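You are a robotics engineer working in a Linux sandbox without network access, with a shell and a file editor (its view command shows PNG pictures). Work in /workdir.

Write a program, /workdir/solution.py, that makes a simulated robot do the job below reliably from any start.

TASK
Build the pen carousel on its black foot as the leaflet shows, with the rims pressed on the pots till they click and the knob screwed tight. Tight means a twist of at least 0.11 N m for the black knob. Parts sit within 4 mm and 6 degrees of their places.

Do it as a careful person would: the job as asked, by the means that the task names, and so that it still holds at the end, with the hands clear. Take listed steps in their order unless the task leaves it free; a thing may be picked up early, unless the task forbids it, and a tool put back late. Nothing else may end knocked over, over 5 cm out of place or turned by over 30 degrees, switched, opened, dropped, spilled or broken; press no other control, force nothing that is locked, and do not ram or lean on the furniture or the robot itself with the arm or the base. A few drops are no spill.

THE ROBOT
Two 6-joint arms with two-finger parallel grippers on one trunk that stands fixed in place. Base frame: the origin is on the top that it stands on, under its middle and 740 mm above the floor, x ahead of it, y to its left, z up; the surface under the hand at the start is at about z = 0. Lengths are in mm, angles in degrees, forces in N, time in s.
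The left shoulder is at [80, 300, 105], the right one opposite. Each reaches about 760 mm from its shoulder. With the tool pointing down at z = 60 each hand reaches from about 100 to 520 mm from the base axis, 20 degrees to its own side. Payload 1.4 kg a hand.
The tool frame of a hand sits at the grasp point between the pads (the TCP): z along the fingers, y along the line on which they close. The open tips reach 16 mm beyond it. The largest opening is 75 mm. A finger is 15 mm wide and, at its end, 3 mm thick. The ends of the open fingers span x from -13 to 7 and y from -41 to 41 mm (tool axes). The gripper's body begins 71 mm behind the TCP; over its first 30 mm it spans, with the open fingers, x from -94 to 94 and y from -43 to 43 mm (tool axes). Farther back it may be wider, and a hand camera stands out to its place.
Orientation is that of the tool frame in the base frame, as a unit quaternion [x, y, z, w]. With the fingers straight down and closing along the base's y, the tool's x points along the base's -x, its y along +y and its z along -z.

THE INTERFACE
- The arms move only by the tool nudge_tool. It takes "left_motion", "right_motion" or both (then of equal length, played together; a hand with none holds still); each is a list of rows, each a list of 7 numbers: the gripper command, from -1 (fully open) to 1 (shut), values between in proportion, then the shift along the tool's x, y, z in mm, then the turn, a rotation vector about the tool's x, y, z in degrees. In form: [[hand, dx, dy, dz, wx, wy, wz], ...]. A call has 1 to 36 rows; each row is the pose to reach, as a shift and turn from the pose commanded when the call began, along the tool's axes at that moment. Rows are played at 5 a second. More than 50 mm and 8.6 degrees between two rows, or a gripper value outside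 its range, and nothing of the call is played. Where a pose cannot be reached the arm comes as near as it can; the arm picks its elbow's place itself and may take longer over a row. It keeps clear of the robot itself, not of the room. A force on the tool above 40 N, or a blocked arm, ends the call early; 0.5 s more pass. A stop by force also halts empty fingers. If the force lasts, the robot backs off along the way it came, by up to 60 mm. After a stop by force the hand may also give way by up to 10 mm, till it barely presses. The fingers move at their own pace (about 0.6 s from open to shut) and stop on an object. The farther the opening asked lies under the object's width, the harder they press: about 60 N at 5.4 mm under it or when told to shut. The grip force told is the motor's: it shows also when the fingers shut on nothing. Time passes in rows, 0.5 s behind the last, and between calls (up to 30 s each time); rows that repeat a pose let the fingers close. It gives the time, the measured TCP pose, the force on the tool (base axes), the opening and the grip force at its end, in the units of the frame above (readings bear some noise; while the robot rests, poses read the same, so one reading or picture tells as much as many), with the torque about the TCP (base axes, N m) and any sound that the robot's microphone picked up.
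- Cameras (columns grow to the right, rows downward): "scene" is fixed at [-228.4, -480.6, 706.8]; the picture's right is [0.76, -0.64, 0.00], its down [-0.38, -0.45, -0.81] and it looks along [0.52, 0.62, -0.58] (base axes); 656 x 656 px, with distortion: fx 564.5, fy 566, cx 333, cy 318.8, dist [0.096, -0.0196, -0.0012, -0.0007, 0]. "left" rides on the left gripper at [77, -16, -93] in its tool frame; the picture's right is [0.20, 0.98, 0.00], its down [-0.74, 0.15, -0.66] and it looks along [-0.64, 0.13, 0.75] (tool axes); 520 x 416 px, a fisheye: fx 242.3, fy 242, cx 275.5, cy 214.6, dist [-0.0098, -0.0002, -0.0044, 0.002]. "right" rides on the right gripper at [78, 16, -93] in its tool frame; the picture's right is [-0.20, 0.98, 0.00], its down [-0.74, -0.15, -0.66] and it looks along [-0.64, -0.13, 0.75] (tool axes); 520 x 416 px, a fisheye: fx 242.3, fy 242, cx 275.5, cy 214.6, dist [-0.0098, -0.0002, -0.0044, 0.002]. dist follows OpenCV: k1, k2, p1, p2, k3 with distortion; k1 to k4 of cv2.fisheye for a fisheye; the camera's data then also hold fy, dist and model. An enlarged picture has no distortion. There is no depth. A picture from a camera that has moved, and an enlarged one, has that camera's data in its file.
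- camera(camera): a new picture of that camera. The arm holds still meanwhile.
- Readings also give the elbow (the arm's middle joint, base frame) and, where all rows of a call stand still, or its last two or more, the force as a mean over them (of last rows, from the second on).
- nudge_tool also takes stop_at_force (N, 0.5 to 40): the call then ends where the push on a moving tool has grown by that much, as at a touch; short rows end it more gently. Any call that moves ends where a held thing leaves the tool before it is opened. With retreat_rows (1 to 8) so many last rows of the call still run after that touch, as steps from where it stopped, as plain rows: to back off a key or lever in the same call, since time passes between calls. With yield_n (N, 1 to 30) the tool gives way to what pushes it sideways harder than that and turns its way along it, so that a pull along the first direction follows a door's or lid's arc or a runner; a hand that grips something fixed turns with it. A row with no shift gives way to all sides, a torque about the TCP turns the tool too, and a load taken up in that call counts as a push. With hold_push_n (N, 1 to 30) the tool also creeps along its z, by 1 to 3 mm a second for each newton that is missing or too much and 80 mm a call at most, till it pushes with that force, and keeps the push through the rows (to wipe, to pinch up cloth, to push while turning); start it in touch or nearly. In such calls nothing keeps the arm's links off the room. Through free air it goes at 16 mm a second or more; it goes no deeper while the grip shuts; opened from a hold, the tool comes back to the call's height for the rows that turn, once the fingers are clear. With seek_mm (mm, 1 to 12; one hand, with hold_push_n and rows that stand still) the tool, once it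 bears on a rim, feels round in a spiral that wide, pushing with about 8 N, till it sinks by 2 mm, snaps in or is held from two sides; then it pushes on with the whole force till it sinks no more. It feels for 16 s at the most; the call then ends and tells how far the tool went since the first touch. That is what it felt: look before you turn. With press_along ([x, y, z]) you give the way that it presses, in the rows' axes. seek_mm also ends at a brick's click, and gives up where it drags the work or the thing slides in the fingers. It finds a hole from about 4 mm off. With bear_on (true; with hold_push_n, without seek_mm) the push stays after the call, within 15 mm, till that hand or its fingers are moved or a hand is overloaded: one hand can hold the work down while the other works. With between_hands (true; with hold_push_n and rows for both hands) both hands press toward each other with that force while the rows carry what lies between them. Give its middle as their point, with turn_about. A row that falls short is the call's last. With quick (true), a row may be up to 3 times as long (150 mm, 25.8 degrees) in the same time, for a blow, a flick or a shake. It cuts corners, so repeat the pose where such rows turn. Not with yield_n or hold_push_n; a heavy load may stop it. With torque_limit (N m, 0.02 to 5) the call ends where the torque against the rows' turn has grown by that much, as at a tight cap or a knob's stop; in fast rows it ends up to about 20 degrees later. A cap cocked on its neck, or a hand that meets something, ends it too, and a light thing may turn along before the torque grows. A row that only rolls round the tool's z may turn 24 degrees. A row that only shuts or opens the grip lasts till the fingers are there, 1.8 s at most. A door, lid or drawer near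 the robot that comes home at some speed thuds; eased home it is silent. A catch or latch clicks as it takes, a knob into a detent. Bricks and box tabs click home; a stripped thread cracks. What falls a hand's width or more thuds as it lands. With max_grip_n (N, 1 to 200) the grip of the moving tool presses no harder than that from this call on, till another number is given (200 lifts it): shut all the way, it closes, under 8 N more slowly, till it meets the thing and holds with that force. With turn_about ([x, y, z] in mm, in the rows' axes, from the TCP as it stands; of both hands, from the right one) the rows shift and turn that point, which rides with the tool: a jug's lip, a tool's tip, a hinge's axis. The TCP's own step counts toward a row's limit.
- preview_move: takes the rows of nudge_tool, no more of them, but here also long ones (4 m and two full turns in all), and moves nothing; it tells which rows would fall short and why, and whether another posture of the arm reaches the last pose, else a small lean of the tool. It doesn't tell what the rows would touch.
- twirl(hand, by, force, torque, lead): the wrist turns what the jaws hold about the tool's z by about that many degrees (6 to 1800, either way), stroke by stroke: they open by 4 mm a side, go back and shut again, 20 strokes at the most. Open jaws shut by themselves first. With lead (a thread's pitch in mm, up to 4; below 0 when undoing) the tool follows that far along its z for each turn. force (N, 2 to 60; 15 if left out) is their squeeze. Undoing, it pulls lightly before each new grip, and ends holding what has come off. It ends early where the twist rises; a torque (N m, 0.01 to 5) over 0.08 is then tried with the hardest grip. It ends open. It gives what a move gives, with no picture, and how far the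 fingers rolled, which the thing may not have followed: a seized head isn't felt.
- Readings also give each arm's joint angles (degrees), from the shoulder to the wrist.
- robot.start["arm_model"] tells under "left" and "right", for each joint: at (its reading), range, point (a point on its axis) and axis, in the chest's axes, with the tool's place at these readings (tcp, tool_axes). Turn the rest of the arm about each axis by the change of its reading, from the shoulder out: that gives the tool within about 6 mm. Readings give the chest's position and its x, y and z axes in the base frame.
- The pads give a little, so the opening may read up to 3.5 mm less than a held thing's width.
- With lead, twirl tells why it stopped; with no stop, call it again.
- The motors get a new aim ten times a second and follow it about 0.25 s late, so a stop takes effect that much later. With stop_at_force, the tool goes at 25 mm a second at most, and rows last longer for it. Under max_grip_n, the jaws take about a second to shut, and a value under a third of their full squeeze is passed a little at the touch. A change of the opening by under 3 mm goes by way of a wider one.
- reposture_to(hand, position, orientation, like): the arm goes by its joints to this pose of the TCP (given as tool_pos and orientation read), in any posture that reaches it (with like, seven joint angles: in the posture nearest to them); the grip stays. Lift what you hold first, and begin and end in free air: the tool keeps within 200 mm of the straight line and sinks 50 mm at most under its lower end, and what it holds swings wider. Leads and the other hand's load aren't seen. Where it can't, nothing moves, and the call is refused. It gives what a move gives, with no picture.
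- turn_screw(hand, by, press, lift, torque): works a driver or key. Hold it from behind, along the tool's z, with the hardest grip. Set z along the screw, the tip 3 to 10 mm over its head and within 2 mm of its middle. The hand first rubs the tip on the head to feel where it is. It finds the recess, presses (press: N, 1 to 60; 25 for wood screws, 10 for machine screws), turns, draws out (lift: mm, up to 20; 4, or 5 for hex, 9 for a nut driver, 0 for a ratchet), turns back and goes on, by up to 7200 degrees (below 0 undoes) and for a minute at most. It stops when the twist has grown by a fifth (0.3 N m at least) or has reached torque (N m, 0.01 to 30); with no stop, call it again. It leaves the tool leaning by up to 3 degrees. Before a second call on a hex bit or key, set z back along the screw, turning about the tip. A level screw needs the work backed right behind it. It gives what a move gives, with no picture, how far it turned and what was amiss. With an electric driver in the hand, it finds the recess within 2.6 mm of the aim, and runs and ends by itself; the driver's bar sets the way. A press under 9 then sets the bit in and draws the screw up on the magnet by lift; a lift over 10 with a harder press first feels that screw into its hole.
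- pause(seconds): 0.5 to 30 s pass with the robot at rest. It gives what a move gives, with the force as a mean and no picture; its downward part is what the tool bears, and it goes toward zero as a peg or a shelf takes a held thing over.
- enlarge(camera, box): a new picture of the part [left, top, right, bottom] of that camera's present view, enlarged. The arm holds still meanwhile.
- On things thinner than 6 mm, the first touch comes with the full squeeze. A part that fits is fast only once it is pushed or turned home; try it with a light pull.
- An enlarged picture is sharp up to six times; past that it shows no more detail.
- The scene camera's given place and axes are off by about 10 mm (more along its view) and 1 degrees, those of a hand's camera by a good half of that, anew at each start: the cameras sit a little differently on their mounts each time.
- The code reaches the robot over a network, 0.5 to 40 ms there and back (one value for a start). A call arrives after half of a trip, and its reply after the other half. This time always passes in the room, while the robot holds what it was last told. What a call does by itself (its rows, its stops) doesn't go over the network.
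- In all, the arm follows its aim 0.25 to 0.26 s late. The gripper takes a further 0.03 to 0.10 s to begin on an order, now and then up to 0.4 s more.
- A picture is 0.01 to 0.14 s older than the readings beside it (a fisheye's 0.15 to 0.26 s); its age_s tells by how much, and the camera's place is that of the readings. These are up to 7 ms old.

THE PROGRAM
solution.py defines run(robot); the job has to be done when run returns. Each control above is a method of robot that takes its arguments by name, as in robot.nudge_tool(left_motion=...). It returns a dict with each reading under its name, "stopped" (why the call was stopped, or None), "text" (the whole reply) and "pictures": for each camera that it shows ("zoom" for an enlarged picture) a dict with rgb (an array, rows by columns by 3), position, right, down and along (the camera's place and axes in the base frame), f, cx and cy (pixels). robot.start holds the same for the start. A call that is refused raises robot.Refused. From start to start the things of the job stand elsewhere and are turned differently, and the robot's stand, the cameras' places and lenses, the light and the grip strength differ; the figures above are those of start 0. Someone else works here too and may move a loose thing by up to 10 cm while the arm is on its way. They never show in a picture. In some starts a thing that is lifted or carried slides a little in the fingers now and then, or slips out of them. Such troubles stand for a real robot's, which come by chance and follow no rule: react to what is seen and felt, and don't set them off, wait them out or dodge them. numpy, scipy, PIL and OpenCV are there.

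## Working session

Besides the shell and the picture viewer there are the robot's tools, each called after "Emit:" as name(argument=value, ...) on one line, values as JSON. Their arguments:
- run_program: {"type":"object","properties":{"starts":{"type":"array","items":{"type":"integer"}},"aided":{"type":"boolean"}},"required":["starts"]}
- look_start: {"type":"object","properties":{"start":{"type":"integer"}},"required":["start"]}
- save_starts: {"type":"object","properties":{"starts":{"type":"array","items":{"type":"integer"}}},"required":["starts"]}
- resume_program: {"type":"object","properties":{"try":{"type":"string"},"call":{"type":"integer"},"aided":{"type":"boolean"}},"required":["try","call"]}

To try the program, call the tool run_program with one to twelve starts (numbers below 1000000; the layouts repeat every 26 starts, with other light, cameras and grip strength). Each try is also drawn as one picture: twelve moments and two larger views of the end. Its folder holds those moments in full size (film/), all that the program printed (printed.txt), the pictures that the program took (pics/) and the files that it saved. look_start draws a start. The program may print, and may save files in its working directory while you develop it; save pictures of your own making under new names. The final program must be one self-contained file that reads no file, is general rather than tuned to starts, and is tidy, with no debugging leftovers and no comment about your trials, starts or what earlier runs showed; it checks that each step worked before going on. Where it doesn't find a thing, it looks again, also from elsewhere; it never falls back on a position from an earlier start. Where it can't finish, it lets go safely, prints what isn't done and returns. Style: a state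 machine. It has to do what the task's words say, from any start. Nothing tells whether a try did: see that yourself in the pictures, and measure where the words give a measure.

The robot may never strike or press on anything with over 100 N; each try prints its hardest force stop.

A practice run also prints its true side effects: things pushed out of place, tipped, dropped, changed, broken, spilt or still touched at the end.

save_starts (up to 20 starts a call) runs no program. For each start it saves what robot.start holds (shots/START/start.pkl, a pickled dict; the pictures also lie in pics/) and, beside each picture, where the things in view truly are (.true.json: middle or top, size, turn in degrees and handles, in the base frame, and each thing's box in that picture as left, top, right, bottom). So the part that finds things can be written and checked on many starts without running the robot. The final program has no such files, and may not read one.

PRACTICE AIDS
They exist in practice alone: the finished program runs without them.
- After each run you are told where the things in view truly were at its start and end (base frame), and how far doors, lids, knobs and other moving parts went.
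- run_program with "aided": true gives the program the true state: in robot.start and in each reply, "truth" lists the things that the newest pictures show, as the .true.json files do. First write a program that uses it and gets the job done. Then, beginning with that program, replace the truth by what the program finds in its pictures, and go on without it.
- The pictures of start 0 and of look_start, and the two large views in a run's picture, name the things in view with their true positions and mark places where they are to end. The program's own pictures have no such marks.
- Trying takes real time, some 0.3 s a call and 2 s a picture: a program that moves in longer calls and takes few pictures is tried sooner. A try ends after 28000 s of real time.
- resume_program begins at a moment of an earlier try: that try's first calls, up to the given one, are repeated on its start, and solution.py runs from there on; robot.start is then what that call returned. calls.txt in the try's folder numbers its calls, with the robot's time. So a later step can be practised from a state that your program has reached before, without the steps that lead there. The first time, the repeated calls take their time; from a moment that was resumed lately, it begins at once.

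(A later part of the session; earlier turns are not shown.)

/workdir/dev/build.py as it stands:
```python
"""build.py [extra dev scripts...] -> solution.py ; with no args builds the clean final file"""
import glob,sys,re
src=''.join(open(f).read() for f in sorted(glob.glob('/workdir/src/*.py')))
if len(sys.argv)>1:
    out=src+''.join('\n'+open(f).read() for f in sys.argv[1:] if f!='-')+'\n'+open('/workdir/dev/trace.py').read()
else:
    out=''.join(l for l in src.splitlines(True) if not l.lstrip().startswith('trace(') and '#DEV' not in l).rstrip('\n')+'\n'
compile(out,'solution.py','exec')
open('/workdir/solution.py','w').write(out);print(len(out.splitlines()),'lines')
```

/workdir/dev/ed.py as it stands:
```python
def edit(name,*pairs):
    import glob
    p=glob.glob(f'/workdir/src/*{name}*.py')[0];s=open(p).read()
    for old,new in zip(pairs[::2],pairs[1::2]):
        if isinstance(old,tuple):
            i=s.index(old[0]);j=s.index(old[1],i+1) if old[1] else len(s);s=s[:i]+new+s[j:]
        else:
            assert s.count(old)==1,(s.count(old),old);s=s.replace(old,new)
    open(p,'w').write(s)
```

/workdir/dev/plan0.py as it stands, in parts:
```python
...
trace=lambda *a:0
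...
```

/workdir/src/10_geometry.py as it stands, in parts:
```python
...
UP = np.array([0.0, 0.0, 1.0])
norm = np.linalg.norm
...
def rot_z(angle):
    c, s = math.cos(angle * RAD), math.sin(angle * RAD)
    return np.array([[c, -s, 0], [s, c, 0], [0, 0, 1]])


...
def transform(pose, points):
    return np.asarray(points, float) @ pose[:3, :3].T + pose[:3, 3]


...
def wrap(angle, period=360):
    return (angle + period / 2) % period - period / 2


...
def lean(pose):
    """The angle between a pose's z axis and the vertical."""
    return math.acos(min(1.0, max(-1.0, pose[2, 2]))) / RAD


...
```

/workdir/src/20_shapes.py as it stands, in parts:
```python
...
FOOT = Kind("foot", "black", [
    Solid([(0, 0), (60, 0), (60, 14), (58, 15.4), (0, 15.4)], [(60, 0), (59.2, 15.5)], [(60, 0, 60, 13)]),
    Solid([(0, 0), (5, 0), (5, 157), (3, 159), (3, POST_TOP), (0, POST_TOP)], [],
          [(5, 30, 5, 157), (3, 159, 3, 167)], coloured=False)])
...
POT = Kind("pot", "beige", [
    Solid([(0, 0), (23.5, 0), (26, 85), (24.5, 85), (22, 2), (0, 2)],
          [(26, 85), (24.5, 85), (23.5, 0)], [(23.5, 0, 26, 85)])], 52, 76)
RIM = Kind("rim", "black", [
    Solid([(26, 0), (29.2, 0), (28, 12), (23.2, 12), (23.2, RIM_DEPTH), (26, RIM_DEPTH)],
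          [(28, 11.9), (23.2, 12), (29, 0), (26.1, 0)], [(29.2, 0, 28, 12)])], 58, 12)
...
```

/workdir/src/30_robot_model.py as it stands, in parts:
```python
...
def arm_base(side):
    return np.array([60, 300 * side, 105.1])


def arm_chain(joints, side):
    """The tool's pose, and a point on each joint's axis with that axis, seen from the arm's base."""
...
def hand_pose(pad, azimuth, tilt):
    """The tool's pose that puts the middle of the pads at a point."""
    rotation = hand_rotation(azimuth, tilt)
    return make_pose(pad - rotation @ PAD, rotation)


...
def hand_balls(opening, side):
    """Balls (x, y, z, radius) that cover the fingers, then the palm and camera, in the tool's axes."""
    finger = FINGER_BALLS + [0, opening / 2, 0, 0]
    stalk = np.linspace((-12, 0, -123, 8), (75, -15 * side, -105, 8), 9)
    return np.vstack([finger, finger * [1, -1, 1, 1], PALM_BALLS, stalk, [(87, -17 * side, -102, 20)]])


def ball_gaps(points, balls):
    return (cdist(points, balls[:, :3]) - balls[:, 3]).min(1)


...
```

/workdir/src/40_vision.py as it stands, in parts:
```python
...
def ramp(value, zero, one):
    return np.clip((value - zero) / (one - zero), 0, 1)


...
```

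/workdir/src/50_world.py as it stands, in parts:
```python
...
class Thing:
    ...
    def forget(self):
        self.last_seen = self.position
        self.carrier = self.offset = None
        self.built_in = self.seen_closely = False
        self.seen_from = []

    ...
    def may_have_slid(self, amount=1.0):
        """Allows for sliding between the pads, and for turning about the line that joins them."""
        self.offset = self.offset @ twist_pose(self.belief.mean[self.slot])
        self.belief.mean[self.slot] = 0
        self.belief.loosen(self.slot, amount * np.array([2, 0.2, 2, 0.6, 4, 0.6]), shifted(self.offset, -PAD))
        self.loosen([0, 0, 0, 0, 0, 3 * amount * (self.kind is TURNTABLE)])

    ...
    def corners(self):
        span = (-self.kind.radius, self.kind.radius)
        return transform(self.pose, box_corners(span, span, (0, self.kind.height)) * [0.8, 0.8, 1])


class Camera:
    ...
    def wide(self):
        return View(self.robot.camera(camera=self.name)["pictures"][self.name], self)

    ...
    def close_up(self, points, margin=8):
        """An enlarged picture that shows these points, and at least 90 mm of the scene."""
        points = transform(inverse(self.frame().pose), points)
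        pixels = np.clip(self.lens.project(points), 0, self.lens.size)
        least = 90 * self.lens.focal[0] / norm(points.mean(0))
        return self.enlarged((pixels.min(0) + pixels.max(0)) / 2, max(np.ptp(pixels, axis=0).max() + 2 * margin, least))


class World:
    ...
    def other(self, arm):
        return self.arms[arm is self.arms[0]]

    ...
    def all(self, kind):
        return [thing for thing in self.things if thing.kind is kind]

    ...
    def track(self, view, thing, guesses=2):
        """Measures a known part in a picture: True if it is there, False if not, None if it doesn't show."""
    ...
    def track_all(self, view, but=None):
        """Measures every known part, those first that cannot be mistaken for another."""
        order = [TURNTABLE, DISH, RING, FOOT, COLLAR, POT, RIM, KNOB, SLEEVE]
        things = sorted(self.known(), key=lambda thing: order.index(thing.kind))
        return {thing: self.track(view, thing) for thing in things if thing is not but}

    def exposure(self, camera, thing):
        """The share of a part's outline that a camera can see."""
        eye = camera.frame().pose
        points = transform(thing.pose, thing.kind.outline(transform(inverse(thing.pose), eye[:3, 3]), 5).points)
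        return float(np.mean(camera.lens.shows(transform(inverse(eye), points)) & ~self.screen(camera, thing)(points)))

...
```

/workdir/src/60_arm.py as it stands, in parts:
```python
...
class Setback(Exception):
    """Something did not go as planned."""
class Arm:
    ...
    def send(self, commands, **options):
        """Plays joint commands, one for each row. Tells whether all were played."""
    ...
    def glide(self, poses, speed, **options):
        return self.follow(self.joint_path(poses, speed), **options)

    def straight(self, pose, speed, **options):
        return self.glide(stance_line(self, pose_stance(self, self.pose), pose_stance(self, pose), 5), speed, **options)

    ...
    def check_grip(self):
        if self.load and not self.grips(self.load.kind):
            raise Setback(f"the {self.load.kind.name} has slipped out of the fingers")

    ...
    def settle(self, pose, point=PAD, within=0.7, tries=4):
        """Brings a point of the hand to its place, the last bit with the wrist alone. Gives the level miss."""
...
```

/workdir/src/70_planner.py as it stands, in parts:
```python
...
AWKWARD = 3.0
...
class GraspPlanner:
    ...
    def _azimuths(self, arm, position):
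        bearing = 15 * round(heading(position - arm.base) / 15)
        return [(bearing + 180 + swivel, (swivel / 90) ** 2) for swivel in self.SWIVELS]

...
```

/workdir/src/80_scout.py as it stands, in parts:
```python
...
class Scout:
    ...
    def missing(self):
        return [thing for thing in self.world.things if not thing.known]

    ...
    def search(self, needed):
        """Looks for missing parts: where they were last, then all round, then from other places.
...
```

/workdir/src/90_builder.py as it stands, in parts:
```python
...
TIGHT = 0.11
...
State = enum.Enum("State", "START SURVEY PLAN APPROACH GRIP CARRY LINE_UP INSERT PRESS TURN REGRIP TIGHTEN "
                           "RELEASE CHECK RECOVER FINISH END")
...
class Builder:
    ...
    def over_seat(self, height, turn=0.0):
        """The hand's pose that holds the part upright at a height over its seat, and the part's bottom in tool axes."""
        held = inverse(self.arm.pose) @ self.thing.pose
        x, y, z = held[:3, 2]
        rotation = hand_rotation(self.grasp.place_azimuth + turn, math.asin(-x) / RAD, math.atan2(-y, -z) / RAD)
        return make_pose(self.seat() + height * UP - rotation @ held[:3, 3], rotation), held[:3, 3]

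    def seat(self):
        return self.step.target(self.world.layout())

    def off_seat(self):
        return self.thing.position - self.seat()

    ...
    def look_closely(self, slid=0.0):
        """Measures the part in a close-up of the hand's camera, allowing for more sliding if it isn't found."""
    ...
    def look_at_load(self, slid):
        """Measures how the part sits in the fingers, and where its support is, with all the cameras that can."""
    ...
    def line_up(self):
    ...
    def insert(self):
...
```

View /tmp/m.png

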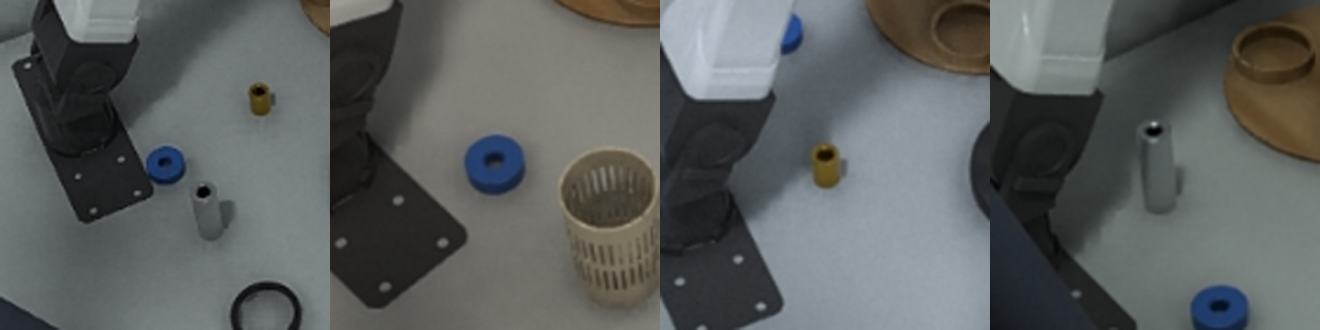

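```bash
cd /workdir && cat > /tmp/e3.py <<'E'
import sys;sys.path.insert(0,'/workdir/dev')
from ed import edit
edit('robot_model',
('''def own_gap(''','''def link_balls'''),
'''def plate_gaps(points):
    """How far points lie from the room that the robot keeps free round the plates that its arms stand on."""
    return norm(np.maximum(abs(np.abs(points) - arm_base(1) * [1, 1, 0]) - [44, 113, 56], 0), axis=-1)


def own_gap(joints, side, opening):
    """The room that the hand has toward its own arm's base and upper arm, and toward the plates."""
    tool, points, _ = arm_chain(joints, side)
    hand = hand_balls(opening, side)
    centres = transform(tool, hand[:, :3])
    arm = np.vstack([np.linspace((0, 0, -70, 54), (0, 0, 0, 54), 3), np.linspace((*points[1], 50), (*points[2], 45), 9)])
    gaps = plate_gaps(centres + arm_base(side)) - hand[:, 3]
    return min((ball_gaps(centres, arm) - hand[:, 3]).min(), gaps.min())


''')
edit('planner',
('''def pick_pose(''','''class Planner'''),
'''def pick_pose(kind, position, azimuth, tilt, height=0.0):
    """The hand's pose at a height over its grip on a part.

    A part far out, or close to an arm's plate, is come at on a slant and taken with the edge of the pads.
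    """
    back = rot_z(azimuth)[:, 0]
    way = UP + 0.3 * back * (int(tilt > 42) - int(tilt < 0))
    edge = max(tilt - 50, 0) * (1.3 * UP + 0.8 * back) + [4 * (plate_gaps(position) < 15), 0, 0]
    return hand_pose(position + kind.grip_height * UP + edge + height * way, azimuth, tilt)


''',
'''        self.arm = arm
        self.hand =''','''        self.arm, self.opening = arm, opening
        self.hand =''',
'own_gap(joints, self.arm.side) - 10','own_gap(joints, self.arm.side, self.opening)',
'TILTS = (0, 10,','TILTS = (-25, -12, 0, 10,',
'''        for azimuth, cost in self._azimuths(arm, position):
            if cost < limit:
                cost += planner.cost(pick''','''        failed = [grasp for grasp in self.world.failed_grasps if grasp.thing is thing and grasp.arm is arm]
        for azimuth, cost in self._azimuths(arm, position):
            cost += sum(2 * ramp(abs(wrap(azimuth - grasp.pick_azimuth)) + 2 * abs(tilt - grasp.tilt), 60, 0)
                        for grasp in failed)
            if cost < limit:
                cost += planner.cost(pick''')
edit('60_arm',
('''        for leg in legs:
            played''','''    def go_home'''),
'''        for leg in legs:
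            played = self.glide(leg, 28 if load else 38)
            self.check_grip()
            if norm(self.miss(leg[-1])) > (20 if played else 8):
                raise Setback(f"the {self.name} arm was held up on its way")

''',
'''within=0.7, tries=4):''','''within=0.7, height_within=2.0, tries=4):''',
'''if norm(miss) > 3.5 or abs(miss[2]) > 0.8 + within or turn > 1 + within:''','''if norm(miss[:2]) > 3.5 or abs(miss[2]) > height_within or turn > 1 + within:''',
'''    def relax(self):''','''    def wiggle(self):
        """Presses lightly to all sides in turn with the wrist, so that what the hand holds finds its way in."""
        spiral = [rot_z(45 * index)[:2, 0] * (1.3 + 0.06 * index) for index in range(22)]
        self.send([self.command + np.r_[0, 0, 0, side, 0] for side in spiral] + [self.command])

    def relax(self):''')
edit('builder',
('''    def look_closely(''','''    def take_hold'''),
'''    def look_closely(self, slid=0.0):
        """Measures the part in a close-up of the hand's camera, allowing for more sliding if it isn't found."""
        view = self.arm.camera.close_up(self.thing.corners(), 15)
        for amount in (slid, 2.5) if slid else (0,):
            if amount:
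                self.thing.may_have_slid(amount)
            if self.world.track(view, self.thing):
                return True
        return False

    def lower(self, height, speed):
        """Lowers the part to a height over its seat, easing it on where it catches."""
        arm = self.arm
        pose, bottom = self.over_seat(height)
        for attempt in range(4):
            if attempt > 1:
                arm.wiggle()
            played = arm.straight(pose, speed, free=False)
            arm.check_grip()
            miss = arm.miss(pose, bottom)
            trace("down", attempt, height, miss, arm.force)
            if not played or miss[2] > (-4 if attempt else -2.5) or norm(miss[:2]) > 4:
                break
        if not played or norm(miss) > 5.5:
            raise Setback(f"the {self.thing.kind.name} meets something on its way down")

    def has_gone_in(self, height):
        """Whether the part is seen at a height over its seat. A second camera is asked before it says no."""
        world, thing = self.world, self.thing
        for camera in (self.arm.camera, world.scene, world.other(self.arm).camera):
            if camera is self.arm.camera:
                self.look_closely(slid=0.7)
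                world.track_all(camera.wide(), but=thing)
            elif world.exposure(camera, thing) > 0.3:
                thing.may_have_slid()
                world.track(camera.close_up(thing.corners(), 15), thing)
            off = self.off_seat() - height * UP
            trace("off", off, lean(thing.pose))
            trace("truth", world, [thing])
            if norm(off[:2]) < 4 and off[2] < 5 and lean(thing.pose) < 10:
                return True
        return False

''',
('''            pose, bottom = self.over_seat(height)
            played = arm.straight(pose, 4 if''','''        return {RIM: State.PRESS'''),
'''            entering = height > step.depth - 30
            self.lower(height, 4 if entering else 7)
            if entering and step.support and not self.has_gone_in(height):
                raise Setback(f"the {thing.kind.name} hasn't gone in")
''',
'''        arm, thing, step = self.arm, self.thing, self.step
        self.world.heard = ""''','''        thing, step = self.thing, self.step
        self.world.heard = ""''',
('''    def line_up(''','''    def insert('''),
'''    def line_up(self):
        arm, height = self.arm, self.step.depth + 7
        within = 1.1 if self.thing.kind is POT else 0.7
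        for attempt in range(4):
            self.look_at_load(0.3 if attempt else 1.0)
            miss = norm(arm.miss(*self.over_seat(height))[:2])
            if not self.step.support or (miss < within + 0.2 * (attempt + 1) and lean(self.thing.pose) < 2):
                return State.INSERT
            left = arm.settle(*self.over_seat(height), within, height_within=3)
            if attempt and miss < 2 and left < within + 0.2 * attempt:
                return State.INSERT
        raise Setback(f"the {self.thing.kind.name} doesn't come to rest over its place")

''',
'within=2.5, tries=2)','within=2.5, height_within=4, tries=2)',
'''        if self.scout.missing():
            self.scout.search()
        for kind in (FOOT, current.kind):
            if not any(thing.known and (kind is FOOT or not thing.built_in) for thing in world.all(kind)):
                raise Setback(f"the {kind.name} isn't found")
''','''        if self.scout.missing():
            self.scout.search(needed=self.lacking(current))
        if self.lacking(current):
            raise Setback(f"the {self.lacking(current).name} isn't found")
''',
'''    def over_part(''','''    def lacking(self, step):
        """The kind of part that has to be found before a step can be taken, if any."""
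        if not self.world.foot.known:
            return FOOT
        return None if any(thing.known and not thing.built_in for thing in self.world.all(step.kind)) else step.kind

    def over_part(''',
'''        if thing.held:
            thing.forget()
        self.arm, self.screwed = None, 0
''','''        if thing.held:
            thing.forget()
        elif thing.known:
            self.world.failed_grasps.append(self.grasp)
        self.arm, self.screwed = None, 0
''',
'''np.arange(2.5, 2 * self.grasp.sweep, 2.5)''','''np.arange(2, 2 * self.grasp.sweep, 2)''',
'''if np.sum(np.greater(twists, 2.2 * TIGHT)) >= 3 or np.sum(np.greater(twists, 1.2 * TIGHT)) >= 12:''',
'''if np.sum(np.greater(twists, 2.5 * TIGHT)) >= 2 or np.sum(np.greater(twists, 1.7 * TIGHT)) >= 12:''')
edit('60_arm','TWIST_PER_DEGREE = 0.12','TWIST_PER_DEGREE = 0.17')
E
python3 /tmp/e3.py && for s in 0 1 4 6; do grep -E ' step ' runs/018_start$s/trace.txt | tail -9 | awk '{printf "%s:%s ",$4,$5}'; echo; done; (python3 dev/plan0.py 8 2 6 3 > /tmp/a.txt & python3 dev/plan0.py 10 11 12 0 > /tmp/b.txt; wait; cat /tmp/a.txt /tmp/b.txt)
```

```text
15.0:0.05 17.5:0.03 20.0:0.06 22.5:0.08 25.0:0.23 27.5:0.24 30.0:0.33 32.5:0.39 35.0:0.38 
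15.0:0.05 17.5:0.03 20.0:0.06 22.5:0.09 25.0:0.16 27.5:0.31 30.0:0.22 32.5:0.32 35.0:0.35 
5.0:0.04 7.5:0.07 10.0:0.08 12.5:0.06 15.0:0.1 17.5:0.18 20.0:0.26 22.5:0.32 25.0:0.35 
12.5:0.13 15.0:0.08 17.5:0.08 20.0:0.11 22.5:0.17 25.0:0.23 27.5:0.3 30.0:0.36 32.5:0.36 
8 [300. 120.] [-425.  425.]
    ASIDE-ring:l-12/3.4/6.2(9s) ASIDE-dish:l30/0.0/0.3 ring:l30/0.0/2.1 able:l35/0.0/1.5 pot:r30/0.0/0.3 pot:l40/0.0/0.9 pot:r40/0.1/0.8 rim:l10/0.2/0.4 rim:l10/0.0/0.3 rim:l20/0.0/0.3 eeve:r40/0.0/4.0 dish:l25/0.0/1.2 llar:l20/0.1/0.9 knob:l35~50/0.3/1.4 43s
2 [300. 120.] [-425.  425.]
    ASIDE-dish:l30/0.2/0.7 ring:l-25/0.3/7.5!!way110 able:l35/0.0/1.5!!way101 pot:l10/0.3/1.0 pot:l35/0.0/0.3 pot:r35/0.2/0.5 rim:l10/0.0/0.2 rim:l30/1.0/1.8 rim:l15/0.1/0.6 eeve:r35/0.0/3.8 dish:l25/0.0/1.2 llar:r35/0.4/1.3 knob:l35~50/0.4/1.5 36s
6 [300. 120.] [-425.  425.]
    ASIDE-dish:l30/0.0/1.3 ASIDE-eeve:l0/0.6/2.3 ring:r35/4.2/6.3 able:l35/0.0/1.5 pot:l20/0.0/0.5 pot:l25/0.0/0.2 pot:r35/0.0/0.4 rim:l15/0.0/0.3 rim:l30/0.6/1.4 rim:r35/0.3/1.6 eeve:l30/0.0/3.4 dish:l20/0.0/1.2 llar:l30/0.2/0.8 knob:l30~50/0.0/1.0 41s
3 [300. 220.] [-425.  518.]
    ring:l30/0.1/2.1 ASIDE-pot:l30/0.0/0.2 able:l35/0.0/1.4 pot:r30/0.0/0.4 pot:l20/0.4/0.9 pot:l40/0.2/0.7 rim:l10/0.0/0.3 rim:l10/0.0/0.2 rim:l15/0.1/0.3 eeve:l40/0.0/3.8 dish:l35/0.5/1.9 llar:l40/1.2/2.1 knob:l20~50/0.6/2.2 31s
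10 [509. 297.] [-425.  541.]
    ASIDE-dish:l30/0.1/1.8 ASIDE-eeve:l45/0.0/0.7 ASIDE-llar:l51/4.9/11.3 ring:l25/0.4/2.6 able:l35/0.0/1.5 pot:l25/0.0/1.5 pot:l40/0.0/1.0 pot:l30/0.0/0.3 rim:l25/0.3/1.0 rim:l20/0.0/0.9 rim:l25/1.4/2.0 eeve:l35/0.0/3.7 dish:l25/0.1/1.4 llar:l30/0.0/0.8 knob:l35~50/0.0/1.2 37s
11 [300. 220.] [-425.  513.]
    ASIDE-dish:l30/0.0/0.3 ASIDE-llar:l-12/1.4/4.2 ring:l35/0.5/2.5 able:l35/0.0/1.4 pot:l20/0.0/0.3 pot:l30/0.0/0.3 pot:l35/0.0/0.5 rim:l10/0.0/0.2 rim:l10/0.0/0.3 rim:l30/0.1/1.2 eeve:l40/0.2/4.0 dish:l30/0.1/1.3 llar:l30/0.0/0.6 knob:l30~50/0.0/1.0 36s
12 [509. 297.] [-425.  609.]
    ring:l35/0.1/2.2 able:l40/0.0/1.6 pot:l40/0.0/0.9 ASIDE-dish:l30/2.4/2.6 pot:l25/0.0/1.3 pot:l40/0.1/0.6 rim:l25/0.0/1.4 rim:l25/0.0/0.7 rim:l15/0.0/0.3 eeve:l30/0.0/3.7 dish:l25/0.0/1.3 llar:l30/0.0/0.8 knob:l35~50/0.0/1.2 24s
0 [300. 220.] [-425.  518.]
    ring:l35/0.1/2.1 able:l35/0.1/1.5 pot:l20/0.0/0.4 pot:l30/0.0/0.2 pot:r30/0.0/0.4 rim:l10/0.0/0.2 rim:l10/0.0/0.3 rim:l30/0.1/1.3 eeve:l40/0.1/3.8 dish:l15/0.1/1.4 llar:l40/0.8/1.6 knob:l30~50/2.5/3.5 35s
```

```bash
cd /workdir && cat > /tmp/e4.py <<'E'
import sys;sys.path.insert(0,'/workdir/dev')
from ed import edit
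edit('planner',
'''        for tilt, arm in itertools.product(sorted(self.TILTS, key=lambda tilt: abs(tilt - ideal)), self.world.arms):
''','''        tilts = [tilt for tilt in self.TILTS if tilt >= 0 or not step.support]
        for tilt, arm in itertools.product(sorted(tilts, key=lambda tilt: abs(tilt - ideal)), self.world.arms):
''',
'''grasp.pick_cost < AWKWARD or (step is current and grasp.cost < math.inf):''','''grasp.pick_cost < AWKWARD:''')
edit('builder','2.5 * TIGHT','2.7 * TIGHT')
E
python3 /tmp/e4.py && (python3 dev/plan0.py 2 6 9 5 > /tmp/a.txt & python3 dev/plan0.py 1 4 7 > /tmp/b.txt; wait; cat /tmp/a.txt /tmp/b.txt); python3 dev/build.py -
```

```text
2 [300. 120.] [-425.  425.]
    ASIDE-ring:l-12/0.3/3.1(9s) ASIDE-dish:l30/0.2/0.7 ring:l30/0.1/2.1 able:l35/0.0/1.5 pot:l10/0.3/1.0 pot:l35/0.0/0.3 pot:r35/0.2/0.5 rim:l10/0.0/0.2 rim:l30/1.0/1.8 rim:l15/0.1/0.6 eeve:r35/0.0/3.8 dish:l25/0.0/1.2 llar:r35/0.4/1.3 knob:l35~50/0.4/1.5 45s
6 [300. 120.] [-425.  425.]
    ASIDE-dish:l30/0.0/1.3 ASIDE-ring:l0/0.2/2.0 ASIDE-eeve:l0/0.6/2.3 ring:r30/2.4/4.6 able:l35/0.0/1.5 pot:l20/0.0/0.5 pot:l25/0.0/0.2 pot:r35/0.0/0.4 rim:l15/0.0/0.3 rim:l30/0.6/1.4 rim:r35/0.3/1.6 eeve:l30/0.0/3.4 dish:l20/0.0/1.2 llar:l30/0.2/0.8 knob:l30~50/0.0/1.0 43s
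9 [300. 120.] [-425.  425.]
    ring:l30/0.6/2.7 ASIDE-pot:l30/0.0/0.2 able:l30/0.2/2.0 pot:r35/0.0/0.4 pot:l20/0.0/0.4 pot:l25/0.0/0.2 rim:r20/0.1/0.6 rim:l20/0.0/0.4 rim:l10/0.0/0.2 eeve:l30/0.1/3.7 dish:r30/0.1/1.5 llar:l40/0.5/1.4 knob:l30~50/0.0/1.1 28s
5 [300. 120.] [-425.  425.]
    ASIDE-dish:l30/0.0/0.5 ring:l20/0.2/2.4 able:l35/0.2/1.9 pot:r30/0.0/0.3 pot:l20/1.5/1.9 pot:l35/0.2/0.5 rim:r20/0.2/0.6 rim:l20/0.0/0.4 rim:r35/0.3/2.6 eeve:r35/0.0/3.7 dish:l25/0.0/1.2 llar:r40/0.3/1.3 knob:l30~50/0.0/1.1 35s
1 [300. 120.] [-425.  425.]
    ring:l35/0.0/2.0 able:l35/0.2/1.9 pot:r30/0.0/0.3 pot:l20/0.1/0.5 pot:l35/0.0/0.3 rim:r15/0.0/0.4 rim:l30/0.0/1.0 rim:r35/0.3/2.8 eeve:l30/0.2/3.8 dish:l35/0.4/1.8 llar:l20/0.0/0.8 knob:l30~50/0.0/1.0 30s
4 [509. 297.] [-425.  565.]
    ring:l30/0.0/2.1 ASIDE-pot:l30/0.0/0.3 ASIDE-eeve:l30/0.0/0.2 able:l40/0.0/1.6 pot:l30/0.0/0.3 pot:l25/0.0/1.3 pot:l30/0.0/0.6 rim:l15/0.9/1.5 rim:l25/0.1/0.8 rim:l25/0.0/0.9 eeve:l35/0.0/3.8 dish:l35/1.8/3.3 llar:l30/0.0/0.8 knob:l35~50/0.0/1.2 26s
7 [300. 120.] [-425.  425.]
    ring:l35/3.2/5.2(10s) able:l25/0.0/1.5 pot:l15/0.0/0.5 pot:l30/0.0/0.2 pot:r40/0.0/0.5 rim:l10/0.7/0.9 rim:l10/0.0/0.2 rim:r15/0.0/0.4 eeve:l45/0.7/4.7 dish:r30/0.5/1.9 llar:l40/0.5/1.4 knob:l30~50/0.0/1.0 35s
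2292 lines
```

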